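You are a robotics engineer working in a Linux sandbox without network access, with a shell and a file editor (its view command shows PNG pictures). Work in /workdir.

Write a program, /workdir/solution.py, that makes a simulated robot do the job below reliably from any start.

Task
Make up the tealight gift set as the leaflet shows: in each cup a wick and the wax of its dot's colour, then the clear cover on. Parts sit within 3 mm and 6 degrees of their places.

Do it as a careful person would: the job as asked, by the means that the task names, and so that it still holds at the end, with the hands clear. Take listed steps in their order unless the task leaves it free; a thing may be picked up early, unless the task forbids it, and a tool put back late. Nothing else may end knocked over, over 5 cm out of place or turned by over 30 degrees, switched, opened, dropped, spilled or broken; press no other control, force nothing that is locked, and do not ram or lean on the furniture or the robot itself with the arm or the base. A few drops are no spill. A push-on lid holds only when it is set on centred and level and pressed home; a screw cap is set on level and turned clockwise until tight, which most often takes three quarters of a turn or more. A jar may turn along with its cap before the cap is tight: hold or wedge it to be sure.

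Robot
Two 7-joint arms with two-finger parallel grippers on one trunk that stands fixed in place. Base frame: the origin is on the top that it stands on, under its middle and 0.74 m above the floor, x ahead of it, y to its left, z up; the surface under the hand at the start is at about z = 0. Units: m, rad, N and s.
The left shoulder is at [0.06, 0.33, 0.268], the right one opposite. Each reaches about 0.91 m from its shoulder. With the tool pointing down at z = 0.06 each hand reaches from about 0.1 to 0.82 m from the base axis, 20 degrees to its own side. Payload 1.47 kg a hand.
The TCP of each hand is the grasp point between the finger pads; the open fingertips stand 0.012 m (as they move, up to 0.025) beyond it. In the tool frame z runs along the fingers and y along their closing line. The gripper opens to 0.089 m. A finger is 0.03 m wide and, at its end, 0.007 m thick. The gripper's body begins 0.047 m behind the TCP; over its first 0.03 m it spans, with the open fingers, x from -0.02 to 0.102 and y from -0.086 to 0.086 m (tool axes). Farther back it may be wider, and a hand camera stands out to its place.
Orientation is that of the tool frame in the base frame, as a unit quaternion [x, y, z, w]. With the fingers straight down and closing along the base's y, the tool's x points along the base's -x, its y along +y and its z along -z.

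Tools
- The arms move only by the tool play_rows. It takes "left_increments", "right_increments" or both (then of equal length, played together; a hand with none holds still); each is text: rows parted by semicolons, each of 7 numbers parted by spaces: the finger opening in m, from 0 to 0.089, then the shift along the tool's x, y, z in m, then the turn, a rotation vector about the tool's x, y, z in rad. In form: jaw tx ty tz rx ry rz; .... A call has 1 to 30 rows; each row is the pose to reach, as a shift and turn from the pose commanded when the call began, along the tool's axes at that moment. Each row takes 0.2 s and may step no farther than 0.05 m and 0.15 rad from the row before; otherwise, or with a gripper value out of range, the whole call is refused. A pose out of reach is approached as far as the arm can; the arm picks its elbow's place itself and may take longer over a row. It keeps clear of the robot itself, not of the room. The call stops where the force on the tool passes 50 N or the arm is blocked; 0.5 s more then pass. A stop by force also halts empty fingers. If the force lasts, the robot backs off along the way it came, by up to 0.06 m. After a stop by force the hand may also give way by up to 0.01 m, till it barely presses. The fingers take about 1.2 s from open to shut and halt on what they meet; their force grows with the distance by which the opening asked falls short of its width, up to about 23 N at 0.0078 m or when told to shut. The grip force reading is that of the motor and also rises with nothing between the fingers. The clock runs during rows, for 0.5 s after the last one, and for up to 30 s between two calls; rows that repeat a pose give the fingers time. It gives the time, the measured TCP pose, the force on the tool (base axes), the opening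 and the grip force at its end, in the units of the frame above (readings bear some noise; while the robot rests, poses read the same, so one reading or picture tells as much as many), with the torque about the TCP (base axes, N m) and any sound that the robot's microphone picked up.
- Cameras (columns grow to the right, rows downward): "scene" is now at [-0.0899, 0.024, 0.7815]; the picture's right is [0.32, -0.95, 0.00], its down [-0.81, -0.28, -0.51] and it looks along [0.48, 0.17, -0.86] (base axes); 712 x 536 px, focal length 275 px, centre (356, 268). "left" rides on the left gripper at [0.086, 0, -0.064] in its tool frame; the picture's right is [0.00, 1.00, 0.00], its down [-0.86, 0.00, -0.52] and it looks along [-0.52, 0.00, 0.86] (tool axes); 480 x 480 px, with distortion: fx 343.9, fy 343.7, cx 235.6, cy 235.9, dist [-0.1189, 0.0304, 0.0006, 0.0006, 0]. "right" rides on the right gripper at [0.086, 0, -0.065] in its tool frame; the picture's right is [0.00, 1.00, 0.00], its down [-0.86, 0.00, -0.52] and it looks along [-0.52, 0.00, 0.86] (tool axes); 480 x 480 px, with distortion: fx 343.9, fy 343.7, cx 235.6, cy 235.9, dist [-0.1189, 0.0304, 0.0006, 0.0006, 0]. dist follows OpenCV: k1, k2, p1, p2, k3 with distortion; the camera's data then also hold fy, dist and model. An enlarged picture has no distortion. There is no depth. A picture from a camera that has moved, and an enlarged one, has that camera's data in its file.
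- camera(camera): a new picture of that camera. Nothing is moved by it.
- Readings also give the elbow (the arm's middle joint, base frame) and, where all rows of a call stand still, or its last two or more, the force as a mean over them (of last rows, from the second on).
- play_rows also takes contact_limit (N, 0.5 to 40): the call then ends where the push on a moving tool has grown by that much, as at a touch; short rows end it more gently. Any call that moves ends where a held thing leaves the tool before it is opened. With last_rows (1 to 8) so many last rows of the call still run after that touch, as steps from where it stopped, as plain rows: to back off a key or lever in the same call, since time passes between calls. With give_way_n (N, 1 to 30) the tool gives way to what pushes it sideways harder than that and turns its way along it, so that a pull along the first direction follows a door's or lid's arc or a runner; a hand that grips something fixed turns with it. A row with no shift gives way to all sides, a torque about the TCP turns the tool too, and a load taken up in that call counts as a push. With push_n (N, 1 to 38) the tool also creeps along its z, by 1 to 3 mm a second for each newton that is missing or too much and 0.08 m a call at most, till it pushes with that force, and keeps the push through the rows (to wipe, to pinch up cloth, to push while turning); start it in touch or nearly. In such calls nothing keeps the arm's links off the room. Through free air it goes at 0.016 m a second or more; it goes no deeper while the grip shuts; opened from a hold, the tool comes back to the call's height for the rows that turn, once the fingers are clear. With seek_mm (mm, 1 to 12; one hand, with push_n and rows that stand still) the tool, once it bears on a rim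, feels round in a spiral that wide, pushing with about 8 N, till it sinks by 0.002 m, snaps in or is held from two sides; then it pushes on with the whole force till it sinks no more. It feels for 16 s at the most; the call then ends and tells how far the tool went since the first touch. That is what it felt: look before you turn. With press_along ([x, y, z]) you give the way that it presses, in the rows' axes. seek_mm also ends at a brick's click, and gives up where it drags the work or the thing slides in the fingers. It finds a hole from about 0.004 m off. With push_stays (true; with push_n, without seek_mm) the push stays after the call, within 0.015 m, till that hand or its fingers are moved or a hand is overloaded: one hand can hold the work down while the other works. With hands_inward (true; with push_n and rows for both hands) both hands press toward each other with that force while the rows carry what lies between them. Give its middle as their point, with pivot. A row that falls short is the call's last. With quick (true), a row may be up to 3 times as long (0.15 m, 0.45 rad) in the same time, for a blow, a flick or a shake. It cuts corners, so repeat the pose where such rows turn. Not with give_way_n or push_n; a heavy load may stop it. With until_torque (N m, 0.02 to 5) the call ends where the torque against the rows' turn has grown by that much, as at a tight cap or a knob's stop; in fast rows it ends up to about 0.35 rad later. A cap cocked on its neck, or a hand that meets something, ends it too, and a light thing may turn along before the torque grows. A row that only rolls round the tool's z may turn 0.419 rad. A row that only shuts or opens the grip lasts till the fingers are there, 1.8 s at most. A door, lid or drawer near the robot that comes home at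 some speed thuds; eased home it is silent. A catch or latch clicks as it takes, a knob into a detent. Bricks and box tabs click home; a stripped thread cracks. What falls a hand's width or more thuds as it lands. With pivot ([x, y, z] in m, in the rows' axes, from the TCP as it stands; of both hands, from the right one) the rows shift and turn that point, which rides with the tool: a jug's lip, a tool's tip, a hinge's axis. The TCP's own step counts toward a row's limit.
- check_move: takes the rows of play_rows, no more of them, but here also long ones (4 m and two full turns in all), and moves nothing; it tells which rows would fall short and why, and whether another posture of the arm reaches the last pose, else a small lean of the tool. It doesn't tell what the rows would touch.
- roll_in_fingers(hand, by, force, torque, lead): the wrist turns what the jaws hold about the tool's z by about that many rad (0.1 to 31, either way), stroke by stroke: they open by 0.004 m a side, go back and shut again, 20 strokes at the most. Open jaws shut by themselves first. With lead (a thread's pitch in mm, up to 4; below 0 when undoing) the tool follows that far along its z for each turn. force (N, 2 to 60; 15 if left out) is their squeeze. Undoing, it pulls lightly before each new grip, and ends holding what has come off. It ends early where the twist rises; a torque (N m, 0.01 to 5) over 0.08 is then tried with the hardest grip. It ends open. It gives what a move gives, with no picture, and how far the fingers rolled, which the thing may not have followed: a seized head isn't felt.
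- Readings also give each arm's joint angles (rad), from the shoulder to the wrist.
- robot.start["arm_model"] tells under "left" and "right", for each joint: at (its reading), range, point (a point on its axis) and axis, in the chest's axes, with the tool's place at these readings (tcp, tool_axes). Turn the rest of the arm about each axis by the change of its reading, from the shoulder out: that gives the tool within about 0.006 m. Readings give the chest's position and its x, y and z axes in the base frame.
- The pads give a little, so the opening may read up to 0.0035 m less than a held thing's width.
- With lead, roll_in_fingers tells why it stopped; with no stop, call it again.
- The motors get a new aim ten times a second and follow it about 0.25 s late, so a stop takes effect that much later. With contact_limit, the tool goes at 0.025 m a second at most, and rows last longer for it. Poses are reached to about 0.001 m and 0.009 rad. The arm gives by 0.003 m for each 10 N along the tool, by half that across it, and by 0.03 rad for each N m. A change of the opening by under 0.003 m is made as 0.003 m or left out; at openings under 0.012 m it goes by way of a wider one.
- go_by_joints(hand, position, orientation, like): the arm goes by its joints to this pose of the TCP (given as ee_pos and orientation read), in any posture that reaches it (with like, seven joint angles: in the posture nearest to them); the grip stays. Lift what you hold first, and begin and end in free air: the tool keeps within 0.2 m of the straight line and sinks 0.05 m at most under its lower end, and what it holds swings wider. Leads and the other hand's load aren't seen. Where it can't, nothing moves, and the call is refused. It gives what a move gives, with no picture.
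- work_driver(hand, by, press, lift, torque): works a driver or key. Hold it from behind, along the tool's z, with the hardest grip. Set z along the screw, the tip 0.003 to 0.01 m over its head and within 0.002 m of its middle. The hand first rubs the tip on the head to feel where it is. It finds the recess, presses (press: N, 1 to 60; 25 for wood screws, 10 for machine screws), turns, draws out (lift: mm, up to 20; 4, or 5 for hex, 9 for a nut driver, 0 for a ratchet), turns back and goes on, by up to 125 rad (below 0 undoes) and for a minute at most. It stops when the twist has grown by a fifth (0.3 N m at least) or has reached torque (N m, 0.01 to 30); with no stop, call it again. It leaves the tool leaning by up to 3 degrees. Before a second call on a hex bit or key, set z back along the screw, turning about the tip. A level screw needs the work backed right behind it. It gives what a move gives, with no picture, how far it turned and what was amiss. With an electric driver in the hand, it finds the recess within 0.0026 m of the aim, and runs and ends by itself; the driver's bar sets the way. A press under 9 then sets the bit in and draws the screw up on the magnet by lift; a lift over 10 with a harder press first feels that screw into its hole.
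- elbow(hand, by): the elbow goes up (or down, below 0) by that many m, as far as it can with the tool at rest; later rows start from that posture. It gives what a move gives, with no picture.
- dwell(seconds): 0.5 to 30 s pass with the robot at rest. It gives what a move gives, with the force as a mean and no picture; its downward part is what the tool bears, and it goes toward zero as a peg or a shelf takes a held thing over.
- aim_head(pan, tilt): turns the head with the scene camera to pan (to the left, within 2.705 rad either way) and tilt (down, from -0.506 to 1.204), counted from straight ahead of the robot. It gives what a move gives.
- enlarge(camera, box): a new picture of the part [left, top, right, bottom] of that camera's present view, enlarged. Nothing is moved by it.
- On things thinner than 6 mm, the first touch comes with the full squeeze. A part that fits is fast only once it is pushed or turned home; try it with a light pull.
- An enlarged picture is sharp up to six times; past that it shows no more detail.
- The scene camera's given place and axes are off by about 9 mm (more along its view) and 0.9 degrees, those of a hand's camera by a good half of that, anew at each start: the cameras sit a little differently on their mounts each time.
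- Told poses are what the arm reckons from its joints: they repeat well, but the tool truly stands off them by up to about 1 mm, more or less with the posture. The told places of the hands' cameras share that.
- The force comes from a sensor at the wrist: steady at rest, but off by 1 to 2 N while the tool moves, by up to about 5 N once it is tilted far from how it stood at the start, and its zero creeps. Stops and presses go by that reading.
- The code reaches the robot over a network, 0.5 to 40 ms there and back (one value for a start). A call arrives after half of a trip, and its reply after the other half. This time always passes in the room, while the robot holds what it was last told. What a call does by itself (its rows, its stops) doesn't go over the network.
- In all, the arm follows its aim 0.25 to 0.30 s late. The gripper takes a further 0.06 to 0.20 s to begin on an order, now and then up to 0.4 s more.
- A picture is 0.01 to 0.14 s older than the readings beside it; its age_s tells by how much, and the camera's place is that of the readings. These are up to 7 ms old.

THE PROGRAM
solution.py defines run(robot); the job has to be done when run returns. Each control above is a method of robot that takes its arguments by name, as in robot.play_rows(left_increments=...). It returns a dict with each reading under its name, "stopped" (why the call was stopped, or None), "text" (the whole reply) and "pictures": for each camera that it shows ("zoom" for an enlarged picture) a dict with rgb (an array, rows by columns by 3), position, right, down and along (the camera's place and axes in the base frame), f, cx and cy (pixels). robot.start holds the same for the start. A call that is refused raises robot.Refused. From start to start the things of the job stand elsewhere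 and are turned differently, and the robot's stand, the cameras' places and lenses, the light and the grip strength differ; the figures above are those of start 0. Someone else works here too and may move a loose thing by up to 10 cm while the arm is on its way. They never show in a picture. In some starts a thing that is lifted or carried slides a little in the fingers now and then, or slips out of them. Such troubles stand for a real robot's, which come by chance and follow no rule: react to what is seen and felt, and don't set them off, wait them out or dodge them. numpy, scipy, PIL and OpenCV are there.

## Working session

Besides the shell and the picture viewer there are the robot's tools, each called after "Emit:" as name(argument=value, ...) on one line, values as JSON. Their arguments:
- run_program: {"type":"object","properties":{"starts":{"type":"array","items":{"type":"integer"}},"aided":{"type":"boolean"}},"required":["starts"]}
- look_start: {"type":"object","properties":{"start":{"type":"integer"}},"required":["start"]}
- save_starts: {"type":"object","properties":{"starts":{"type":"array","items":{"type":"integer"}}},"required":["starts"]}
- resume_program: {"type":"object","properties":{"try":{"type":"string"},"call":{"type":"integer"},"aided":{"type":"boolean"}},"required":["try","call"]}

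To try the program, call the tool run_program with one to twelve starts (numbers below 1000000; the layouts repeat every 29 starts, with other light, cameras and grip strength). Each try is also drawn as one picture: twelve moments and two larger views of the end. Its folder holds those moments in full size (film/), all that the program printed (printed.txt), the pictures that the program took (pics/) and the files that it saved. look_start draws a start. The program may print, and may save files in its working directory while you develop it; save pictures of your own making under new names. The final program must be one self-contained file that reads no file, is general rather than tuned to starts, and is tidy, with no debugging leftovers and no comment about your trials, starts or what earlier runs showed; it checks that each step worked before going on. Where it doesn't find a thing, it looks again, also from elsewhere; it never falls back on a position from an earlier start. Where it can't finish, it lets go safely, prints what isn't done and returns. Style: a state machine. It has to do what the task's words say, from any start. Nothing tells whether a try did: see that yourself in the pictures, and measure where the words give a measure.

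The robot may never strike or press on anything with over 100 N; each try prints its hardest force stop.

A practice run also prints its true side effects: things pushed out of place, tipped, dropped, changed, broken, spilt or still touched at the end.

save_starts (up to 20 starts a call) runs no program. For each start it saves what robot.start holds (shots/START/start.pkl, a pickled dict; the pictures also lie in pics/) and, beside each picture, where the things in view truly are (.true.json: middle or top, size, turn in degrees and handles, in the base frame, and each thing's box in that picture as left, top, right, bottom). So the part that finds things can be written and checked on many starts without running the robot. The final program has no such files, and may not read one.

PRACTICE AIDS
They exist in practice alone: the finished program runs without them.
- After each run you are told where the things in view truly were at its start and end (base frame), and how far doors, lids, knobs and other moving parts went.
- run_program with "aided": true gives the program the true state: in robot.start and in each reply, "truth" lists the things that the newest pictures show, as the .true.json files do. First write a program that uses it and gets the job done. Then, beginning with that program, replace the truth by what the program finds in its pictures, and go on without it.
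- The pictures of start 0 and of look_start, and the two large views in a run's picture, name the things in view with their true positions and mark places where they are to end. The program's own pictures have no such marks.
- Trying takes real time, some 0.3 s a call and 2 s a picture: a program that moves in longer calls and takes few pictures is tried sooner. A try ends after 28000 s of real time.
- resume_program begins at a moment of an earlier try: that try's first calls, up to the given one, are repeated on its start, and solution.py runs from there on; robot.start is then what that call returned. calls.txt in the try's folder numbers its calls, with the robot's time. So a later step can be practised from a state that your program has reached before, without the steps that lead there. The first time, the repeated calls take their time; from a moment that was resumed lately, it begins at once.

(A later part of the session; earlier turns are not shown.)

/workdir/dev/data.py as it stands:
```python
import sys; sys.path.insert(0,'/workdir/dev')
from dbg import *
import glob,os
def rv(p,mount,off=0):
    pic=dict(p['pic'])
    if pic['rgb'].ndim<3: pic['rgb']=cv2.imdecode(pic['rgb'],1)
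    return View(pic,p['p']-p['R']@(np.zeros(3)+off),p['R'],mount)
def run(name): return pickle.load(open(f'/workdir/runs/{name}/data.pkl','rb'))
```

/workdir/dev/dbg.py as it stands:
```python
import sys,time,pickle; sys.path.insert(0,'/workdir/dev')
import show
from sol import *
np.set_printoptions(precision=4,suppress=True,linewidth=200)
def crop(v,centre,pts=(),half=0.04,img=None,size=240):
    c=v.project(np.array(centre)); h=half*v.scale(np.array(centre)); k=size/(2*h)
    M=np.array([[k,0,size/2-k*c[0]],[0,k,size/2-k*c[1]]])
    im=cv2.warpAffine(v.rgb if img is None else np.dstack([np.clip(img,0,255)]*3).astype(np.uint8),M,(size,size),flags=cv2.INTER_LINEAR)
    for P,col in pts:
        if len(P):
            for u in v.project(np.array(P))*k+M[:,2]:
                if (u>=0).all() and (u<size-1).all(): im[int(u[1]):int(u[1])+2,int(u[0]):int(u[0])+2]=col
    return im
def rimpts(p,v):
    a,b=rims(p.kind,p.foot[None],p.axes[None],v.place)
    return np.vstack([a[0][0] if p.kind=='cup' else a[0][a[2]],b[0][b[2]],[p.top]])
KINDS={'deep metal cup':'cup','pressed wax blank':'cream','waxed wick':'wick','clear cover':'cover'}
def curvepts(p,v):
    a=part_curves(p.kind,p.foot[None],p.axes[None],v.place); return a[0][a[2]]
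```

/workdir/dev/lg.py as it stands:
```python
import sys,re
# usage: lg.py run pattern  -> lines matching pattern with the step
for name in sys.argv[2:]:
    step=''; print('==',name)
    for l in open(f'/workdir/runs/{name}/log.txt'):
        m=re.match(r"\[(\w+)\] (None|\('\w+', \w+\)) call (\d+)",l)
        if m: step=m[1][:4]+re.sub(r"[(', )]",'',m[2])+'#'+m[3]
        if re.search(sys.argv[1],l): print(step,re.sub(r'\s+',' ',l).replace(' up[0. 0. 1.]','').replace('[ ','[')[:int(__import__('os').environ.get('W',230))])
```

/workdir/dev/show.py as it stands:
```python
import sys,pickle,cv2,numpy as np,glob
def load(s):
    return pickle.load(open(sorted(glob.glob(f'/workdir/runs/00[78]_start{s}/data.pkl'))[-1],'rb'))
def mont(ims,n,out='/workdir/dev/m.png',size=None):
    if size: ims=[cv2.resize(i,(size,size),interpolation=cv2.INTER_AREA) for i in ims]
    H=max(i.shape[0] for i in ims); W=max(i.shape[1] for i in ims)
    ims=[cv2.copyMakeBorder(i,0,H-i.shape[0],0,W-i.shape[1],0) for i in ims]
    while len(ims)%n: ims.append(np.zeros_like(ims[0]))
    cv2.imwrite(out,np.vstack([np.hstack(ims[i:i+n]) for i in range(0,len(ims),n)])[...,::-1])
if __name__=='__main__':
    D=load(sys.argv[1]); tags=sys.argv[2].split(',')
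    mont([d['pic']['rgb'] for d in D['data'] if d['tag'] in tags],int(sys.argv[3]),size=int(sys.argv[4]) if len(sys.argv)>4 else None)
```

Emit:
run_program(starts=[175,179,182,184,185,187,188,192,194,195,198,202], aided=true)

```text
start 175: the program ran to its end; ended at 1065 s after 701 calls; force stops 0; side effects: none; picture: runs/016_start175/film.png
truly, at the start (base frame, m): tealight holder middle [0.248, 0.122, 0.012], turned -6.0 degrees; deep metal cup middle [0.252, 0.238, 0.019], turned 148.0 degrees; pressed wax blank middle [0.261, -0.175, 0.021], turned 175.0 degrees; deep metal cup middle [0.244, 0.363, 0.019], turned 167.0 degrees; pressed wax blank middle [0.316, -0.208, 0.021], turned 95.0 degrees; deep metal cup middle [0.344, 0.371, 0.019], turned 139.0 degrees; waxed wick middle [0.467, 0.295, 0.004], turned -65.0 degrees; pressed wax blank middle [0.299, -0.057, 0.019], turned -130.0 degrees; deep metal cup middle [0.416, 0.342, 0.019], turned 99.0 degrees; pressed wax blank middle [0.387, -0.03, 0.012], turned -37.0 degrees; clear cover middle [0.401, -0.185, 0.032], turned -90.0 degrees; folded teal t-shirt middle [0.379, -0.479, 0.029], turned -89.0 degrees; folded teal t-shirt middle [0.396, -0.474, 0.009], turned -91.0 degrees; gift set leaflet middle [0.606, 0.092, 0.133], turned -89.0 degrees; wax board middle [0.325, -0.185, 0.005], turned -90.0 degrees; cup board middle [0.325, 0.345, 0.005], turned -90.0 degrees
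truly, at the end (base frame, m): tealight holder middle [0.248, 0.122, 0.012], turned -6.0 degrees; deep metal cup middle [0.325, 0.119, 0.026], turned -2.0 degrees; waxed wick middle [0.223, 0.13, 0.038], turned -173.0 degrees; pressed wax blank middle [0.173, 0.134, 0.031], turned 100.0 degrees; deep metal cup middle [0.274, 0.124, 0.026], turned 151.0 degrees; pressed wax blank middle [0.223, 0.129, 0.031], turned 125.0 degrees; deep metal cup middle [0.173, 0.134, 0.026], turned 79.0 degrees; waxed wick middle [0.325, 0.118, 0.038], turned 174.0 degrees; pressed wax blank middle [0.274, 0.124, 0.031], turned 162.0 degrees; deep metal cup middle [0.223, 0.129, 0.026], turned 128.0 degrees; waxed wick middle [0.173, 0.133, 0.038], turned 110.0 degrees; pressed wax blank middle [0.325, 0.119, 0.031], turned -97.0 degrees; clear cover middle [0.249, 0.127, 0.039], turned -6.0 degrees; cup board middle [0.325, 0.345, 0.005], turned -90.0 degrees; teal t-shirt middle [0.323, 0.634, 0.05], its own corners (two of the hem, then the upper outer ends) [[0.422, 0.591, 0.006], [0.39, 0.61, 0.005], [0.42, 0.674, 0.035], [0.42, 0.66, 0.008]], the middle of its top edge [0.264, 0.656, 0.082], 12% lying open; gift set leaflet middle [0.606, 0.092, 0.133], turned -89.0 degrees
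The gift set is made up.
calls 701 real 1403

start 179: the program ran to its end; ended at 1143 s after 770 calls; force stops 0; side effects: none; picture: runs/016_start179/film.png
truly, at the start (base frame, m): tealight holder middle [0.323, 0.173, 0.012], turned 159.0 degrees; deep metal cup middle [0.272, 0.308, 0.01], turned -138.0 degrees; pressed wax blank middle [0.322, -0.066, 0.021], turned 90.0 degrees; deep metal cup middle [0.421, 0.302, 0.01], turned -53.0 degrees; pressed wax blank middle [0.288, 0.043, 0.018], turned -69.0 degrees; deep metal cup middle [0.244, 0.393, 0.019], turned 56.0 degrees; waxed wick middle [0.465, 0.396, 0.004], turned -63.0 degrees; pressed wax blank middle [0.259, -0.119, 0.021], turned -154.0 degrees; deep metal cup middle [0.355, 0.458, 0.019], turned -35.0 degrees; pressed wax blank middle [0.26, -0.054, 0.021], turned -115.0 degrees; clear cover middle [0.401, -0.085, 0.032], turned -90.0 degrees; gift set leaflet middle [0.59, 0.233, 0.133], turned -97.0 degrees; wax board middle [0.325, -0.085, 0.005], turned -90.0 degrees; cup board middle [0.325, 0.445, 0.005], turned -90.0 degrees; folded teal t-shirt middle [0.379, -0.379, 0.029], turned -89.0 degrees; folded teal t-shirt middle [0.396, -0.374, 0.009], turned -91.0 degrees
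truly, at the end (base frame, m): tealight holder middle [0.323, 0.173, 0.012], turned 159.0 degrees; deep metal cup middle [0.345, 0.159, 0.026], turned -109.0 degrees; pressed wax blank middle [0.393, 0.141, 0.031], turned 120.0 degrees; deep metal cup middle [0.393, 0.14, 0.026], turned -7.0 degrees; waxed wick middle [0.25, 0.195, 0.038], turned 30.0 degrees; pressed wax blank middle [0.345, 0.158, 0.031], turned -31.0 degrees; deep metal cup middle [0.298, 0.178, 0.026], turned -4.0 degrees; waxed wick middle [0.393, 0.141, 0.038], turned -10.0 degrees; pressed wax blank middle [0.298, 0.177, 0.031], turned -139.0 degrees; deep metal cup middle [0.251, 0.196, 0.026], turned 175.0 degrees; waxed wick middle [0.345, 0.159, 0.038], turned 140.0 degrees; pressed wax blank middle [0.25, 0.196, 0.031], turned -85.0 degrees; clear cover middle [0.322, 0.168, 0.039], turned 159.0 degrees; cup board middle [0.325, 0.445, 0.005], turned -90.0 degrees; gift set leaflet middle [0.59, 0.233, 0.133], turned -97.0 degrees
the wax at the teal dot: the fingers missed the part
the cover: the part doesn't sit right
The gift set is made up.
calls 770 real 1520

start 182: the program ran to its end; ended at 1341 s after 887 calls; force stops 0; side effects: none; picture: runs/016_start182/film.png
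truly, at the start (base frame, m): tealight holder middle [0.343, 0.151, 0.012], turned 42.0 degrees; deep metal cup middle [0.292, 0.377, 0.019], turned -84.0 degrees; pressed wax blank middle [0.285, 0.011, 0.021], turned 1.0 degrees; deep metal cup middle [0.377, 0.302, 0.01], turned -93.0 degrees; pressed wax blank middle [0.25, -0.125, 0.021], turned 90.0 degrees; deep metal cup middle [0.279, 0.444, 0.019], turned 92.0 degrees; pressed wax blank middle [0.32, -0.125, 0.021], turned 90.0 degrees; deep metal cup middle [0.369, 0.453, 0.019], turned 85.0 degrees; waxed wick middle [0.441, 0.34, 0.019], turned 107.0 degrees; pressed wax blank middle [0.315, -0.06, 0.021], turned -143.0 degrees; clear cover middle [0.401, -0.085, 0.032], turned -90.0 degrees; wax board middle [0.325, -0.085, 0.005], turned -90.0 degrees; folded teal t-shirt middle [0.379, -0.379, 0.029], turned -89.0 degrees; folded teal t-shirt middle [0.396, -0.374, 0.009], turned -91.0 degrees; gift set leaflet middle [0.584, 0.196, 0.133], turned -89.0 degrees; cup board middle [0.329, 0.454, 0.005], turned -95.0 degrees
truly, at the end (base frame, m): tealight holder middle [0.343, 0.151, 0.012], turned 42.0 degrees; deep metal cup middle [0.283, 0.104, 0.026], turned -144.0 degrees; waxed wick middle [0.321, 0.138, 0.038], turned 68.0 degrees; pressed wax blank middle [0.283, 0.104, 0.031], turned 92.0 degrees; deep metal cup middle [0.397, 0.206, 0.026], turned 72.0 degrees; pressed wax blank middle [0.321, 0.138, 0.031], turned 120.0 degrees; deep metal cup middle [0.359, 0.172, 0.026], turned 77.0 degrees; waxed wick middle [0.396, 0.206, 0.038], turned 64.0 degrees; pressed wax blank middle [0.359, 0.172, 0.031], turned 47.0 degrees; deep metal cup middle [0.321, 0.138, 0.026], turned 85.0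 degrees; waxed wick middle [0.283, 0.104, 0.038], turned 159.0 degrees; pressed wax blank middle [0.397, 0.206, 0.031], turned -129.0 degrees; clear cover middle [0.34, 0.155, 0.039], turned 42.0 degrees; cup board middle [0.329, 0.454, 0.005], turned -95.0 degrees; gift set leaflet middle [0.584, 0.196, 0.133], turned -89.0 degrees
the wick at the pink dot: the move was cut short
the wick at the cream dot: the move was cut short
the wax at the purple dot: the fingers missed the part
The gift set is made up.
calls 887 real 1815

start 184: the program ran to its end; ended at 1129 s after 676 calls; force stops 0; side effects: none; picture: runs/016_start184/film.png
truly, at the start (base frame, m): tealight holder middle [0.193, 0.194, 0.012], turned 167.0 degrees; deep metal cup middle [0.167, 0.378, 0.016], turned -125.0 degrees; waxed wick middle [0.359, 0.571, 0.028], turned 179.0 degrees; pressed wax blank middle [0.269, 0.014, 0.021], turned 90.0 degrees; deep metal cup middle [0.252, 0.461, 0.019], turned -137.0 degrees; waxed wick middle [0.375, 0.613, 0.019], turned 77.0 degrees; pressed wax blank middle [0.271, -0.048, 0.021], turned -30.0 degrees; waxed wick middle [0.22, 0.6, 0.028], turned 164.0 degrees; pressed wax blank middle [0.265, 0.086, 0.021], turned -12.0 degrees; deep metal cup middle [0.344, 0.481, 0.019], turned -166.0 degrees; pressed wax blank middle [0.19, 0.041, 0.021], turned -168.0 degrees; clear cover middle [0.35, -0.026, 0.032], turned -90.0 degrees; folded teal t-shirt middle [0.329, -0.329, 0.029], turned -89.0 degrees; folded teal t-shirt middle [0.346, -0.324, 0.009], turned -91.0 degrees; gift set leaflet middle [0.529, 0.275, 0.133], turned -92.0 degrees; cup board middle [0.275, 0.495, 0.005], turned -90.0 degrees
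truly, at the end (base frame, m): tealight holder middle [0.193, 0.194, 0.012], turned 167.0 degrees; deep metal cup middle [0.302, 0.458, 0.019], turned -85.0 degrees; pressed wax blank middle [0.269, 0.014, 0.021], turned 90.0 degrees; deep metal cup middle [0.167, 0.196, 0.026], turned 84.0 degrees; pressed wax blank middle [0.271, -0.048, 0.021], turned -30.0 degrees; deep metal cup middle [0.217, 0.184, 0.026], turned 104.0 degrees; waxed wick middle [0.22, 0.6, 0.028], turned 164.0 degrees; pressed wax blank middle [0.265, 0.086, 0.021], turned -12.0 degrees; deep metal cup middle [0.118, 0.207, 0.026], turned 74.0 degrees; pressed wax blank middle [0.19, 0.041, 0.021], turned -168.0 degrees; clear cover middle [0.35, -0.026, 0.032], turned -90.0 degrees; gift set leaflet middle [0.529, 0.275, 0.133], turned -92.0 degrees; cup board middle [0.275, 0.495, 0.005], turned -90.0 degrees
the cup at the teal dot: the part doesn't sit right
the cup at the pink dot: the part has been moved
the cup at the purple dot: the move was cut short
the cup at the purple dot: the move was cut short
the cup at the purple dot: the move was cut short
the cup at the purple dot: the move was cut short
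the cup at the purple dot: the move was cut short
the cup at the purple dot: the move was cut short
the cup at the purple dot: the move was cut short
the cup at the purple dot: the move was cut short
the cup at the purple dot: the move was cut short
Not done: the cup at the purple dot, the cup at the pink dot, the wick at the teal dot, the wick at the purple dot, the wick at the cream dot, the wick at the pink dot, the wax at the teal dot, the wax at the purple dot, the wax at the cream dot, the wax at the pink dot, the cover.
calls 676 real 1831

start 185: the program ran to its end; ended at 986 s after 637 calls; force stops 0; side effects: none; picture: runs/016_start185/film.png
truly, at the start (base frame, m): tealight holder middle [0.244, 0.238, 0.012], turned -84.0 degrees; deep metal cup middle [0.195, 0.419, 0.019], turned 86.0 degrees; waxed wick middle [0.422, 0.462, 0.004], turned -95.0 degrees; pressed wax blank middle [0.262, 0.093, 0.019], turned 89.0 degrees; deep metal cup middle [0.254, 0.56, 0.019], turned -134.0 degrees; waxed wick middle [0.39, 0.554, 0.028], turned -67.0 degrees; pressed wax blank middle [0.2, -0.075, 0.021], turned 90.0 degrees; deep metal cup middle [0.37, 0.374, 0.015], turned -151.0 degrees; pressed wax blank middle [0.27, -0.075, 0.021], turned 90.0 degrees; deep metal cup middle [0.347, 0.536, 0.019], turned -42.0 degrees; waxed wick middle [0.394, 0.588, 0.028], turned -36.0 degrees; pressed wax blank middle [0.175, -0.01, 0.021], turned 84.0 degrees; clear cover middle [0.34, 0.047, 0.032], turned 89.0 degrees; gift set leaflet middle [0.537, 0.282, 0.133], turned -96.0 degrees; folded teal t-shirt middle [0.329, -0.329, 0.029], turned -89.0 degrees; folded teal t-shirt middle [0.346, -0.324, 0.009], turned -91.0 degrees
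truly, at the end (base frame, m): tealight holder middle [0.244, 0.238, 0.012], turned -84.0 degrees; deep metal cup middle [0.252, 0.213, 0.026], turned -12.0 degrees; waxed wick middle [0.256, 0.164, 0.038], turned -9.0 degrees; pressed wax blank middle [0.242, 0.314, 0.031], turned -164.0 degrees; deep metal cup middle [0.246, 0.265, 0.026], turned -119.0 degrees; waxed wick middle [0.246, 0.265, 0.038], turned 127.0 degrees; pressed wax blank middle [0.247, 0.265, 0.031], turned -30.0 degrees; deep metal cup middle [0.257, 0.163, 0.026], turned 18.0 degrees; waxed wick middle [0.241, 0.314, 0.038], turned 91.0 degrees; pressed wax blank middle [0.252, 0.213, 0.031], turned 153.0 degrees; deep metal cup middle [0.241, 0.314, 0.026], turned -86.0 degrees; waxed wick middle [0.252, 0.213, 0.038], turned -128.0 degrees; pressed wax blank middle [0.257, 0.164, 0.031], turned -141.0 degrees; clear cover middle [0.249, 0.238, 0.039], turned -84.0 degrees; gift set leaflet middle [0.537, 0.282, 0.133], turned -96.0 degrees; cup board middle [0.285, 0.501, 0.005], turned -95.0 degrees
The gift set is made up.
calls 637 real 1396

start 187: the program ran to its end; ended at 1128 s after 730 calls; force stops 0; side effects: none; picture: runs/016_start187/film.png
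truly, at the start (base frame, m): tealight holder middle [0.212, 0.187, 0.012], turned 18.0 degrees; deep metal cup middle [0.376, 0.345, 0.019], turned -166.0 degrees; waxed wick middle [0.256, 0.576, 0.018], turned -163.0 degrees; pressed wax blank middle [0.171, 0.048, 0.018], turned -137.0 degrees; deep metal cup middle [0.253, 0.329, 0.016], turned 172.0 degrees; pressed wax blank middle [0.275, -0.107, 0.021], turned -12.0 degrees; deep metal cup middle [0.17, 0.346, 0.019], turned 169.0 degrees; waxed wick middle [0.394, 0.536, 0.019], turned 97.0 degrees; pressed wax blank middle [0.248, 0.048, 0.019], turned -24.0 degrees; deep metal cup middle [0.307, 0.476, 0.019], turned -106.0 degrees; waxed wick middle [0.391, 0.419, 0.019], turned -65.0 degrees; pressed wax blank middle [0.235, -0.035, 0.021], turned 15.0 degrees; clear cover middle [0.35, -0.077, 0.032], turned -88.0 degrees; gift set leaflet middle [0.532, 0.15, 0.133], turned -94.0 degrees; folded teal t-shirt middle [0.329, -0.379, 0.029], turned -89.0 degrees; folded teal t-shirt middle [0.346, -0.374, 0.009], turned -91.0 degrees
truly, at the end (base frame, m): tealight holder middle [0.212, 0.187, 0.012], turned 18.0 degrees; deep metal cup middle [0.186, 0.183, 0.026], turned 105.0 degrees; pressed wax blank middle [0.138, 0.167, 0.031], turned -125.0 degrees; deep metal cup middle [0.283, 0.214, 0.026], turned 165.0 degrees; waxed wick middle [0.284, 0.214, 0.038], turned 25.0 degrees; pressed wax blank middle [0.187, 0.183, 0.031], turned 124.0 degrees; deep metal cup middle [0.234, 0.2, 0.026], turned 167.0 degrees; waxed wick middle [0.138, 0.168, 0.038], turned 82.0 degrees; pressed wax blank middle [0.235, 0.2, 0.031], turned 72.0 degrees; deep metal cup middle [0.138, 0.167, 0.026], turned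 -105.0 degrees; waxed wick middle [0.187, 0.183, 0.038], turned -125.0 degrees; pressed wax blank middle [0.284, 0.215, 0.031], turned -105.0 degrees; clear cover middle [0.211, 0.191, 0.039], turned 18.0 degrees; cup board middle [0.264, 0.448, 0.005], turned -87.0 degrees; gift set leaflet middle [0.532, 0.15, 0.133], turned -94.0 degrees
the cup at the cream dot: the part doesn't sit right
The gift set is made up.
calls 730 real 1515

start 188: the program ran to its end; ended at 1120 s after 728 calls; force stops 0; side effects: none; picture: runs/016_start188/film.png
truly, at the start (base frame, m): tealight holder middle [0.286, 0.203, 0.012], turned 164.0 degrees; deep metal cup middle [0.219, 0.366, 0.019], turned -60.0 degrees; waxed wick middle [0.25, 0.52, 0.028], turned 90.0 degrees; pressed wax blank middle [0.224, -0.025, 0.021], turned -126.0 degrees; deep metal cup middle [0.236, 0.457, 0.019], turned 19.0 degrees; waxed wick middle [0.37, 0.531, 0.028], turned 110.0 degrees; pressed wax blank middle [0.294, -0.037, 0.021], turned -65.0 degrees; deep metal cup middle [0.285, 0.372, 0.019], turned 177.0 degrees; waxed wick middle [0.47, 0.466, 0.004], turned 64.0 degrees; pressed wax blank middle [0.242, -0.138, 0.021], turned 167.0 degrees; deep metal cup middle [0.406, 0.325, 0.015], turned -81.0 degrees; pressed wax blank middle [0.305, 0.064, 0.012], turned 158.0 degrees; clear cover middle [0.407, -0.054, 0.032], turned -89.0 degrees; gift set leaflet middle [0.563, 0.199, 0.133], turned -92.0 degrees; wax board middle [0.325, -0.085, 0.005], turned -90.0 degrees; cup board middle [0.325, 0.445, 0.005], turned -90.0 degrees
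truly, at the end (base frame, m): tealight holder middle [0.285, 0.2, 0.012], turned 163.0 degrees; deep metal cup middle [0.308, 0.187, 0.026], turned -93.0 degrees; waxed wick middle [0.212, 0.217, 0.038], turned 58.0 degrees; pressed wax blank middle [0.357, 0.172, 0.031], turned -82.0 degrees; deep metal cup middle [0.26, 0.203, 0.026], turned -27.0 degrees; pressed wax blank middle [0.308, 0.187, 0.031], turned -22.0 degrees; deep metal cup middle [0.211, 0.217, 0.026], turned 116.0 degrees; waxed wick middle [0.357, 0.172, 0.038], turned -38.0 degrees; pressed wax blank middle [0.26, 0.202, 0.031], turned -30.0 degrees; deep metal cup middle [0.357, 0.172, 0.026], turned -140.0 degrees; waxed wick middle [0.307, 0.188, 0.038], turned 31.0 degrees; pressed wax blank middle [0.212, 0.217, 0.031], turned -142.0 degrees; clear cover middle [0.283, 0.196, 0.039], turned 163.0 degrees; cup board middle [0.325, 0.445, 0.005], turned -90.0 degrees; gift set leaflet middle [0.563, 0.199, 0.133], turned -92.0 degrees
the wax at the purple dot: the fingers missed the part
The gift set is made up.
calls 728 real 1527

start 192: the program ran to its end; ended at 2752 s after 1652 calls; force stops 0; side effects: none; picture: runs/016_start192/film.png
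truly, at the start (base frame, m): tealight holder middle [0.31, 0.187, 0.012], turned -44.0 degrees; deep metal cup middle [0.221, 0.385, 0.019], turned 157.0 degrees; pressed wax blank middle [0.311, -0.009, 0.021], turned -78.0 degrees; deep metal cup middle [0.265, 0.467, 0.019], turned -150.0 degrees; waxed wick middle [0.465, 0.5, 0.004], turned 64.0 degrees; pressed wax blank middle [0.231, 0.023, 0.021], turned -24.0 degrees; deep metal cup middle [0.348, 0.378, 0.019], turned -136.0 degrees; pressed wax blank middle [0.32, -0.097, 0.021], turned 157.0 degrees; deep metal cup middle [0.345, 0.464, 0.019], turned -102.0 degrees; waxed wick middle [0.423, 0.563, 0.019], turned -43.0 degrees; pressed wax blank middle [0.246, -0.036, 0.021], turned 94.0 degrees; clear cover middle [0.399, -0.066, 0.032], turned -86.0 degrees; wax board middle [0.324, -0.071, 0.005], turned -86.0 degrees; gift set leaflet middle [0.571, 0.21, 0.133], turned -94.0 degrees; cup board middle [0.325, 0.445, 0.005], turned -90.0 degrees; folded teal t-shirt middle [0.379, -0.379, 0.029], turned -89.0 degrees
truly, at the end (base frame, m): tealight holder middle [0.303, 0.193, 0.012], turned -48.0 degrees; deep metal cup middle [0.358, 0.14, 0.026], turned -98.0 degrees; pressed wax blank middle [0.311, -0.009, 0.021], turned -78.0 degrees; pressed wax blank middle [0.231, 0.023, 0.021], turned -24.0 degrees; waxed wick middle [0.185, 0.557, 0.004], turned -105.0 degrees; pressed wax blank middle [0.32, -0.097, 0.021], turned 157.0 degrees; pressed wax blank middle [0.246, -0.036, 0.021], turned 94.0 degrees; clear cover middle [0.399, -0.066, 0.032], turned -86.0 degrees; cup board middle [0.325, 0.445, 0.005], turned -90.0 degrees; teal t-shirt middle [0.323, 0.734, 0.05], its own corners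 (two of the hem, then the upper outer ends) [[0.422, 0.691, 0.006], [0.39, 0.71, 0.005], [0.42, 0.774, 0.035], [0.42, 0.759, 0.008]], the middle of its top edge [0.264, 0.756, 0.082], 12% lying open; washing basket middle [0.32, 0.74, 0.043], turned -90.0 degrees
the cup at the purple dot: the part doesn't sit right
the wick at the cream dot: the move was cut short
the wick at the purple dot: there is no clear way
the wick at the purple dot: the part is not where it was
the wick at the purple dot: there is no clear way
the wick at the purple dot: there is no clear way
the wick at the teal dot: there is no clear way
the wick at the teal dot: there is no clear way
the wick at the teal dot: the fingers missed the part
the wick at the teal dot: there is no clear way
the wick at the teal dot: there is no clear way
the wick at the teal dot: there is no clear way
the wick at the teal dot: there is no clear way
the wick at the teal dot: there is no clear way
CAP
calls 1652 real 3014

start 194: the program ran to its end; ended at 1478 s after 952 calls; force stops 0; side effects: none; picture: runs/016_start194/film.png
truly, at the start (base frame, m): tealight holder middle [0.288, 0.164, 0.012], turned -170.0 degrees; deep metal cup middle [0.366, 0.303, 0.01], turned 121.0 degrees; waxed wick middle [0.254, 0.542, 0.028], turned -144.0 degrees; pressed wax blank middle [0.292, 0.023, 0.021], turned 168.0 degrees; deep metal cup middle [0.267, 0.413, 0.019], turned 109.0 degrees; pressed wax blank middle [0.256, -0.121, 0.021], turned 89.0 degrees; deep metal cup middle [0.359, 0.377, 0.019], turned 92.0 degrees; pressed wax blank middle [0.326, -0.121, 0.021], turned 89.0 degrees; deep metal cup middle [0.331, 0.5, 0.019], turned 25.0 degrees; pressed wax blank middle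 [0.309, -0.05, 0.021], turned 54.0 degrees; clear cover middle [0.407, -0.082, 0.032], turned -91.0 degrees; gift set leaflet middle [0.577, 0.212, 0.133], turned -91.0 degrees; wax board middle [0.331, -0.081, 0.005], turned -91.0 degrees; folded teal t-shirt middle [0.379, -0.379, 0.029], turned -89.0 degrees; folded teal t-shirt middle [0.396, -0.374, 0.009], turned -91.0 degrees; cup board middle [0.317, 0.448, 0.005], turned -88.0 degrees
truly, at the end (base frame, m): tealight holder middle [0.288, 0.164, 0.012], turned -170.0 degrees; deep metal cup middle [0.364, 0.173, 0.026], turned 61.0 degrees; waxed wick middle [0.213, 0.145, 0.038], turned 158.0 degrees; pressed wax blank middle [0.292, 0.023, 0.021], turned 168.0 degrees; deep metal cup middle [0.213, 0.146, 0.026], turned 19.0 degrees; waxed wick middle [0.314, 0.163, 0.038], turned 83.0 degrees; pressed wax blank middle [0.256, -0.121, 0.021], turned 89.0 degrees; deep metal cup middle [0.264, 0.154, 0.026], turned 92.0 degrees; waxed wick middle [0.264, 0.153, 0.038], turned 43.0 degrees; pressed wax blank middle [0.326, -0.121, 0.021], turned 89.0 degrees; deep metal cup middle [0.314, 0.164, 0.026], turned -6.0 degrees; waxed wick middle [0.44, 0.592, 0.004], turned 128.0 degrees; pressed wax blank middle [0.309, -0.05, 0.021], turned 54.0 degrees; clear cover middle [0.407, -0.082, 0.032], turned -91.0 degrees; cup board middle [0.317, 0.448, 0.005], turned -88.0 degrees; gift set leaflet middle [0.577, 0.212, 0.133], turned -91.0 degrees
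the wick at the pink dot: there is no room to take the part
the wick at the pink dot: there is no room to take the part
the wick at the pink dot: there is no room to take the part
the wick at the pink dot: there is no room to take the part
the wick at the pink dot: there is no room to take the part
the wick at the pink dot: there is no room to take the part
the wick at the pink dot: there is no room to take the part
the wick at the pink dot: there is no room to take the part
the wick at the pink dot: there is no room to take the part
Not done: the wick at the pink dot, the wax at the teal dot, the wax at the purple dot, the wax at the cream dot, the wax at the pink dot, the cover.
calls 952 real 1974

start 195: the program ran to its end; ended at 2009 s after 1357 calls; force stops 0; side effects: none; picture: runs/016_start195/film.png
truly, at the start (base frame, m): tealight holder middle [0.252, 0.283, 0.012], turned 2.0 degrees; waxed wick middle [0.13, 0.606, 0.004], turned 93.0 degrees; pressed wax blank middle [0.204, 0.083, 0.021], turned -31.0 degrees; deep metal cup middle [0.171, 0.483, 0.019], turned 22.0 degrees; waxed wick middle [0.254, 0.603, 0.028], turned -65.0 degrees; pressed wax blank middle [0.27, -0.054, 0.021], turned 123.0 degrees; deep metal cup middle [0.227, 0.399, 0.019], turned -106.0 degrees; waxed wick middle [0.335, 0.609, 0.028], turned -107.0 degrees; pressed wax blank middle [0.21, -0.008, 0.021], turned 81.0 degrees; deep metal cup middle [0.288, 0.497, 0.019], turned 174.0 degrees; waxed wick middle [0.301, 0.611, 0.028], turned 63.0 degrees; pressed wax blank middle [0.327, 0.119, 0.012], turned -34.0 degrees; clear cover middle [0.351, -0.035, 0.032], turned -90.0 degrees; teal t-shirt middle [0.273, 0.784, 0.05], its own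 corners (two of the hem, then the upper outer ends) [[0.373, 0.741, 0.006], [0.34, 0.759, 0.005], [0.37, 0.824, 0.035], [0.37, 0.809, 0.008]], the middle of its top edge [0.215, 0.806, 0.082], 12% lying open; washing basket middle [0.27, 0.79, 0.043], turned -90.0 degrees; folded teal t-shirt middle [0.329, -0.329, 0.029], turned -89.0 degrees
truly, at the end (base frame, m): tealight holder middle [0.252, 0.283, 0.012], turned 2.0 degrees; deep metal cup middle [0.226, 0.287, 0.026], turned -139.0 degrees; waxed wick middle [0.329, 0.293, 0.038], turned 89.0 degrees; pressed wax blank middle [0.175, 0.285, 0.031], turned -76.0 degrees; deep metal cup middle [0.329, 0.291, 0.026], turned -38.0 degrees; pressed wax blank middle [0.226, 0.287, 0.031], turned -72.0 degrees; deep metal cup middle [0.277, 0.289, 0.026], turned -120.0 degrees; waxed wick middle [0.176, 0.285, 0.038], turned -34.0 degrees; pressed wax blank middle [0.277, 0.29, 0.031], turned 70.0 degrees; deep metal cup middle [0.175, 0.285, 0.026], turned 173.0 degrees; waxed wick middle [0.278, 0.29, 0.038], turned 108.0 degrees; pressed wax blank middle [0.329, 0.292, 0.031], turned -80.0 degrees; clear cover middle [0.252, 0.289, 0.039], turned 2.0 degrees; gift set leaflet middle [0.545, 0.165, 0.133], turned -95.0 degrees; cup board middle [0.272, 0.503, 0.005], turned -89.0 degrees
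the wick at the teal dot: there is no clear way
the wick at the teal dot: there is no clear way
the wax at the purple dot: the fingers missed the part
the wax at the purple dot: the fingers missed the part
the cover: the part doesn't sit right
the cover: the part doesn't sit right
the cover: the holder is not in sight
the cover: the holder is not in sight
the cover: the holder is not in sight
the cover: no such part is in sight
the cover: no such part is in sight
the cover: no such part is in sight
the cover: no such part is in sight
Not done: the cover.
calls 1357 real 2335

start 198: the program ran to its end; ended at 1379 s after 917 calls; force stops 0; side effects: none; picture: runs/016_start198/film.png
truly, at the start (base frame, m): tealight holder middle [0.323, 0.298, 0.012], turned -177.0 degrees; deep metal cup middle [0.318, 0.507, 0.019], turned 156.0 degrees; waxed wick middle [0.375, 0.62, 0.004], turned -5.0 degrees; pressed wax blank middle [0.215, 0.115, 0.012], turned 28.0 degrees; deep metal cup middle [0.219, 0.498, 0.019], turned 98.0 degrees; waxed wick middle [0.211, 0.627, 0.018], turned -104.0 degrees; pressed wax blank middle [0.257, -0.087, 0.021], turned -136.0 degrees; deep metal cup middle [0.289, 0.411, 0.019], turned 140.0 degrees; waxed wick middle [0.333, 0.604, 0.019], turned 12.0 degrees; pressed wax blank middle [0.261, 0.007, 0.021], turned 180.0 degrees; deep metal cup middle [0.391, 0.493, 0.019], turned -36.0 degrees; waxed wick middle [0.405, 0.56, 0.028], turned 53.0 degrees; pressed wax blank middle [0.317, 0.072, 0.021], turned 21.0 degrees; clear cover middle [0.401, -0.035, 0.032], turned -90.0 degrees; gift set leaflet middle [0.58, 0.254, 0.133], turned -93.0 degrees; wax board middle [0.325, -0.035, 0.005],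 turned -90.0 degrees
truly, at the end (base frame, m): tealight holder middle [0.323, 0.298, 0.012], turned -177.0 degrees; deep metal cup middle [0.248, 0.289, 0.026], turned 21.0 degrees; waxed wick middle [0.399, 0.298, 0.038], turned 5.0 degrees; pressed wax blank middle [0.4, 0.298, 0.031], turned 73.0 degrees; deep metal cup middle [0.4, 0.297, 0.026], turned -29.0 degrees; pressed wax blank middle [0.349, 0.295, 0.031], turned -77.0 degrees; deep metal cup middle [0.297, 0.292, 0.026], turned 67.0 degrees; pressed wax blank middle [0.297, 0.292, 0.031], turned -1.0 degrees; deep metal cup middle [0.349, 0.295, 0.026], turned -66.0 degrees; waxed wick middle [0.248, 0.289, 0.038], turned 7.0 degrees; pressed wax blank middle [0.248, 0.289, 0.031], turned -180.0 degrees; clear cover middle [0.324, 0.293, 0.039], turned -177.0 degrees; gift set leaflet middle [0.58, 0.254, 0.133], turned -93.0 degrees; cup board middle [0.307, 0.486, 0.005], turned -95.0 degrees
the cup at the pink dot: the move was cut short
the wax at the purple dot: the fingers missed the part
the cover: the fingers missed the part
The gift set is made up.
calls 917 real 1795

start 202: the program ran to its end; ended at 903 s after 611 calls; force stops 0; side effects: none; picture: runs/016_start202/film.png
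truly, at the start (base frame, m): tealight holder middle [0.247, 0.05, 0.012], turned 175.0 degrees; deep metal cup middle [0.254, 0.23, 0.017], turned -82.0 degrees; waxed wick middle [0.261, 0.424, 0.028], turned 90.0 degrees; pressed wax blank middle [0.31, -0.056, 0.021], turned 62.0 degrees; deep metal cup middle [0.223, 0.333, 0.019], turned -4.0 degrees; pressed wax blank middle [0.236, -0.172, 0.021], turned 173.0 degrees; deep metal cup middle [0.376, 0.407, 0.019], turned -83.0 degrees; waxed wick middle [0.207, 0.431, 0.019], turned 86.0 degrees; pressed wax blank middle [0.307, -0.174, 0.021], turned -168.0 degrees; deep metal cup middle [0.431, 0.236, 0.019], turned 74.0 degrees; waxed wick middle [0.271, 0.454, 0.028], turned 60.0 degrees; pressed wax blank middle [0.224, -0.078, 0.021], turned 113.0 degrees; clear cover middle [0.397, -0.175, 0.032], turned -93.0 degrees; folded teal t-shirt middle [0.379, -0.479, 0.029], turned -89.0 degrees; folded teal t-shirt middle [0.396, -0.474, 0.009], turned -91.0 degrees; gift set leaflet middle [0.594, 0.058, 0.133], turned -89.0 degrees
truly, at the end (base frame, m): tealight holder middle [0.247, 0.05, 0.012], turned 175.0 degrees; deep metal cup middle [0.323, 0.039, 0.026], turned -158.0 degrees; waxed wick middle [0.171, 0.05, 0.038], turned 1.0 degrees; pressed wax blank middle [0.323, 0.038, 0.031], turned -103.0 degrees; deep metal cup middle [0.272, 0.043, 0.026], turned -19.0 degrees; waxed wick middle [0.323, 0.039, 0.038], turned -81.0 degrees; pressed wax blank middle [0.273, 0.043, 0.031], turned 167.0 degrees; deep metal cup middle [0.171, 0.05, 0.026], turned -81.0 degrees; waxed wick middle [0.272, 0.043, 0.038], turned -5.0 degrees; pressed wax blank middle [0.222, 0.046, 0.031], turned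 -152.0 degrees; deep metal cup middle [0.222, 0.046, 0.026], turned 28.0 degrees; pressed wax blank middle [0.171, 0.051, 0.031], turned -112.0 degrees; clear cover middle [0.246, 0.044, 0.039], turned 175.0 degrees; cup board middle [0.325, 0.345, 0.005], turned -90.0 degrees; teal t-shirt middle [0.323, 0.634, 0.05], its own corners (two of the hem, then the upper outer ends) [[0.423, 0.591, 0.006], [0.39, 0.61, 0.005], [0.42, 0.674, 0.035], [0.42, 0.659, 0.008]], the middle of its top edge [0.265, 0.656, 0.082], 12% lying open; gift set leaflet middle [0.594, 0.058, 0.133], turned -89.0 degrees
The gift set is made up.
calls 611 real 1229
```

```bash
cd /workdir/dev; W=230 python3 lg.py 'SETBACK|stop:|twisted|no route|travel to|Traceback|examined.*None' 016_start184 | head -40; W=250 python3 lg.py '.' 016_start184 | sed -n 1,45p
```

```text
== 016_start184
vericup3#97  examined ('cup', 3) 0.841 None None 
vericup3#97  !! SETBACK the part doesn't sit right w 0.0889 
inspcup3#139  examined ('cup', 0) 0.794 None None 
inspcup3#139  examined ('cup', 1) 0.732 None None 
inspcup3#139  examined ('cup', 2) 0.656 None None 
grascup0#255  !! SETBACK the part has been moved w 0.0523 
inspcup0#293  examined ('cup', 0) 0.791 None None 
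inspcup0#293  examined ('cup', 2) 0.808 None None 
insecup2#364  !! SETBACK the move was cut short w 0.0406 
insecup2#399  !! SETBACK the move was cut short w 0.0406 
insecup2#440  !! SETBACK the move was cut short w 0.0406 
insecup2#480  !! SETBACK the move was cut short w 0.0402 
insecup2#515  !! SETBACK the move was cut short w 0.0402 
insecup2#551  !! SETBACK the move was cut short w 0.0402 
insecup2#591  !! SETBACK the move was cut short w 0.0402 
insecup2#630  !! SETBACK the move was cut short w 0.0402 
insecup2#665  !! SETBACK the move was cut short w 0.0402 
== 016_start184
makeNone#0 [make_room] None call 0 clock 0 real 0 cpu 1 
survNone#5 [survey] None call 5 clock 8 real 4 cpu 1 
caliNone#37 [calibrate] None call 37 clock 57 real 39 cpu 2 
caliNone#37  calibrated [0.1917 0.1896 2.9141] [0.005 -0.0033 -0.0049 -0.006 -0.0022 -0.0018] 0.870 [pink, cream, purple, teal] [([0.193, 0.194, 0.012], 167.0)] 
takeNone#57 [take_stock] None call 57 clock 91 real 111 cpu 12 
takeNone#57  close look <wick [374.6 613.2 22.8] t0 s0.67 err[-0.4 0.2 3.8] t0> <wick [375.3 612.9 19. ] t0 s0.77 err[0.3 -0.1 0. ] t0> 
takeNone#57  loose 13 missing [] ['<purple [264.4 86. 22.9] up[0.09 -0.06 0.99] t6 s0.94 err[-0.6 0. 1.9] t0>', '<cup [166.9 378.3 16.8] up[0.02 -0.4 0.92] t23 s0.92 err[-0.1 0.3 0.8] t24>', '<wick [253.6 624.1 18.5] up[0.12 0.72 0.69] t47 s0.73 err[-1.4 -0.9 1.
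locacup3#68 [locate] ('cup', 3) call 68 clock 140 real 327 cpu 51 
locacup3#68  located <cup [343.9 481. 18.5] t0 s1.06 err[-0.1 -0. -0.5] t0> 
grascup3#74 [grasp] ('cup', 3) call 74 clock 150 real 337 cpu 52 
grascup3#74  pick [0.3451 0.483 0.046 ] [-0.2175 -0.3767 -0.9004] 0.238 <cup [9.8 0. 25.8] up[-0.43 0. -0.9 ] t154 s1.06> 
grascup3#74  shift [-0.0001 0.0004 0. ] 0.780 
carrcup3#85 [carry] ('cup', 3) call 85 clock 168 real 366 cpu 57 
carrcup3#85  holder [0.1921 0.1901 2.918 0.0002] 0.838 [([0.193, 0.194, 0.012], 167.0)] 
carrcup3#85  held <cup [9.9 0. 26. ] up[-0.43 0. -0.9 ] t154 s1.06> <cup [10.5 -0. 25.2] up[-0.43 0.01 -0.9 ] t155 s0.87> world <cup [118.1 206.4 89.4] t0 s1.06 err[-0.9 0.4 0.4] t1><cup [118.5 205.7 89.9] up[-0.01 -0.01 1. ] t1 s0.87 err[-0.5 -0.3 0.9] t1> 
insecup3#90 [insert] ('cup', 3) call 90 clock 176 real 375 cpu 58 
insecup3#90  inserted [-0.0001 -0.0002 0.0003] [0. 0. 0.] 
vericup3#97 [verify] ('cup', 3) call 97 clock 186 real 383 cpu 58 
vericup3#97  examined ('cup', 3) 0.841 None None 
vericup3#97  !! SETBACK the part doesn't sit right w 0.0889 
recocup3#107 [recover] ('cup', 3) call 107 clock 195 real 392 cpu 59 
survcup3#109 [survey] ('cup', 3) call 109 clock 198 real 394 cpu 59 
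survcup3#109  holder [0.1916 0.1896 2.9124 0.0001] [0.733, 0.734] [([0.193, 0.194, 0.012], 167.0)] 
inspcup3#139 [inspect] ('cup', 3) call 139 clock 232 real 422 cpu 61 
inspcup3#139  examined ('cup', 0) 0.794 None None 
inspcup3#139  examined ('cup', 1) 0.732 None None 
inspcup3#139  examined ('cup', 2) 0.656 None None 
inspcup3#139  examined ('cup', 3) 0.861 <cup [117.5 206.7 26.2] up[0.01 -0.01 1. ] t1 s0.86 err[-0.5 -0.3 0.2] t0> [0.0907 -0.2487 0.5195] 
takecup3#171 [take_stock] ('cup', 3) call 171 clock 267 real 460 cpu 66 
takecup3#171  loose 12 missing [] ['<wick [253.6 624.1 18.5] up[0.12 0.72 0.69] t47 s0.73 err[-1.4 -0.9 1.5] t50>', '<cup [166.6 378.5 16.9] up[0.03 -0.4 0.91] t24 s0.94 err[-0.4 0.5 0.9] t24>'] 
locacup2#171 [locate] ('cup', 2) call 171 clock 267 real 501 cpu 92 
locacup2#171  located <cup [251.9 461.2 18.5] t0 s1.06 err[-0.1 0.2 -0.5] t0> 
grascup2#177 [grasp] ('cup', 2) call 177 clock 303 real 518 cpu 93 
grascup2#177  pick [0.2504 0.4669 0.0441] [0.0765 -0.2855 -0.9553] 0.211 <cup [1.9 -0. 26.2] up[-0.3 0. -0.96] t163 s1.06> 
grascup2#177  shift [0.0001 -0.0003 0. ] 0.702 
carrcup2#188 [carry] ('cup', 2) call 188 clock 319 real 540 cpu 96 
carrcup2#188  holder [0.1918 0.1898 2.9136 -0.0003] 0.843 [([0.193, 0.194, 0.012], 167.0)] 
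carrcup2#188  held <cup [2.3 0. 26.3] up[-0.3 0. -0.95] t163 s1.06> <cup [2.3 0. 25.9] up[-0.29 0.01 -0.96] t163 s0.97> world <cup [167.6 196.3 89. ] up[-0. 0. 1.] t0 s1.06 err[-0.4 0.3 -0. ] t1><cup [167.7 196.2 89.3] up[-0. -0.01 1. ] t1 s0.97 err[-0.3 0.2 0.3]
insecup2#193 [insert] ('cup', 2) call 193 clock 327 real 550 cpu 97 
insecup2#193  inserted [0.0003 0.0005 0.0009] [0. 0. 0.] 
vericup2#200 [verify] ('cup', 2) call 200 clock 338 real 558 cpu 97 
vericup2#200  examined ('cup', 2) 0.867 <cup [167. 196.1 25.8] up[0.01 -0.01 1. ] t1 s0.81 err[0. 0.1 -0.2] t0> [-0.0108 0.5458 0.6012] 
locacup1#211 [locate] ('cup', 1) call 211 clock 349 real 571 cpu 98 
locacup1#211  located <cup [189.5 516. 18.5] t0 s1.05 err[-0.5 0. -0.5] t0> 
```

```bash
cd /workdir/dev && W=300 python3 lg.py 'examined|holder|loose' 016_start184 | sed -n 12,40p | cut -c1-200; cat > v1.py <<'EOF'
from data import *
from show import mont
import sys
def pics(name,call,n=3,size=330,sel=None):
    D=run(name); d=[d for d in D['data'] if d['call']==call and d['pics']][0]
    return D,d,[rv(p,D['mount']) for p in d['pics']]
if __name__=='__main__':
    ims=[]
    for a in sys.argv[2:]:
        name,call,*idx=a.split(':'); D,d,V=pics(name,int(call))
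        ims+=[V[int(i)].rgb for i in idx[0].split(',')] if idx else [v.rgb for v in V]
    mont(ims,4,size=int(sys.argv[1]))
EOF
python3 v1.py 300 016_start184:97 016_start184:293:0,1,2,3,8,9,10,11
```

```text
vericup2#200  examined ('cup', 2) 0.867 <cup [167. 196.1 25.8] up[0.01 -0.01 1. ] t1 s0.81 err[0. 0.1 -0.2] t0> [-0.0108 0.5458 0.6012] 
carrcup1#228  holder [0.192 0.1895 2.9137 -0. ] 0.886 [([0.193, 0.194, 0.012], 167.0)] 
vericup1#239  examined ('cup', 1) 0.820 <cup [217.1 183.8 26.1] up[0.02 0. 1. ] t1 s0.79 err[0.1 -0.2 0.1] t0> [0.2161 0.1217 0.3281] 
survcup0#264  holder [0.1924 0.1895 2.9124 0.0005] [0.731, 0.737] [([0.193, 0.194, 0.012], 167.0)] 
inspcup0#293  examined ('cup', 0) 0.791 None None 
inspcup0#293  examined ('cup', 1) 0.774 <cup [217.2 183.8 26.5] up[0.02 -0. 1. ] t1 s0.78 err[0.2 -0.2 0.5] t0> [0.2928 0.1349 0.401 ] 
inspcup0#293  examined ('cup', 2) 0.808 None None 
inspcup0#293  examined ('cup', 3) 0.659 <cup [117.4 206.6 26.3] up[0.01 -0. 1. ] t1 s0.85 err[-0.6 -0.4 0.3] t0> [0.0698 -0.1087 0.9381] 
searcup0#325 [search_holder] ('cup', 0) call 325 clock 490 real 820 cpu 137 
searcup0#325  on holder [<cup [219.4 295.6 9.5] t0 s1.04 err[-0.6 -0.4 -0.5] t0>, <cup [219.8 282.5 18.5] t0 s0.58 err[-0.2 -13.5 8.5] t0>, <cup [107.1 173.7 21.9] up[0.43 0.87 -0.24] t104 s0.50>, <cu
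searcup0#325  loose 10 missing ['cup'] ['<wick [253.6 624.1 18.5] up[0.12 0.72 0.69] t47 s0.73 err[-1.4 -0.9 1.5] t50>'] 
carrcup2#360  holder [0.1917 0.1897 2.9145 -0.0002] 0.788 [([0.193, 0.194, 0.012], 167.0)] 
survcup2#368  holder [0.1922 0.1892 2.9157 -0.0004] [0.542, 0.545] [([0.193, 0.194, 0.012], 167.0)] 
takecup2#395  loose 9 missing ['cup'] ['<wick [253.6 624.1 18.5] up[0.12 0.72 0.69] t47 s0.73 err[-1.4 -0.9 1.5] t50>'] 
carrcup2#395  holder [0.192 0.1901 2.9134 -0. ] 0.772 [([0.193, 0.194, 0.012], 167.0)] 
survcup2#403  holder [0.1913 0.1897 2.9119 -0.0004] [0.531, 0.530] [([0.193, 0.194, 0.012], 167.0)] 
takecup2#435  loose 9 missing ['cup'] ['<wick [253.6 624.1 18.5] up[0.12 0.72 0.69] t47 s0.73 err[-1.4 -0.9 1.5] t50>'] 
carrcup2#435  holder [0.1917 0.1899 2.9136 0. ] 0.761 [([0.193, 0.194, 0.012], 167.0)] 
survcup2#444  holder [0.1919 0.1893 2.9145 0.0006] [0.661, 0.668] [([0.193, 0.194, 0.012], 167.0)] 
takecup2#475  loose 9 missing ['cup'] ['<wick [253.6 624.1 18.5] up[0.12 0.72 0.69] t47 s0.73 err[-1.4 -0.9 1.5] t50>'] 
carrcup2#475  holder [0.1918 0.1896 2.915 -0.0002] 0.795 [([0.193, 0.194, 0.012], 167.0)] 
survcup2#484  holder [0.1923 0.1893 2.9146 -0. ] [0.674, 0.670] [([0.193, 0.194, 0.012], 167.0)] 
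takecup2#511  loose 9 missing ['cup'] ['<wick [253.6 624.1 18.5] up[0.12 0.72 0.69] t47 s0.73 err[-1.4 -0.9 1.5] t50>'] 
carrcup2#511  holder [0.1923 0.1899 2.914 -0. ] 0.759 [([0.193, 0.194, 0.012], 167.0)] 
survcup2#519  holder [0.1924 0.1896 2.9115 0. ] [0.647, 0.643] [([0.193, 0.194, 0.012], 167.0)] 
takecup2#547  loose 9 missing ['cup'] ['<wick [253.6 624.1 18.5] up[0.12 0.72 0.69] t47 s0.73 err[-1.4 -0.9 1.5] t50>', '<pink [269.2 13.9 23.2] up[-0.03 0.12 0.99] t7 s0.99 err[0.2 -0.1 2.2] t0>'] 
carrcup2#547  holder [0.1924 0.1899 2.9145 -0.0002] 0.769 [([0.193, 0.194, 0.012], 167.0)] 
survcup2#555  holder [0.192 0.1896 2.9142 -0.0001] [0.554, 0.554] [([0.193, 0.194, 0.012], 167.0)] 
takecup2#586  loose 9 missing ['cup'] ['<wick [253.6 624.1 18.5] up[0.12 0.72 0.69] t47 s0.73 err[-1.4 -0.9 1.5] t50>'] 
```

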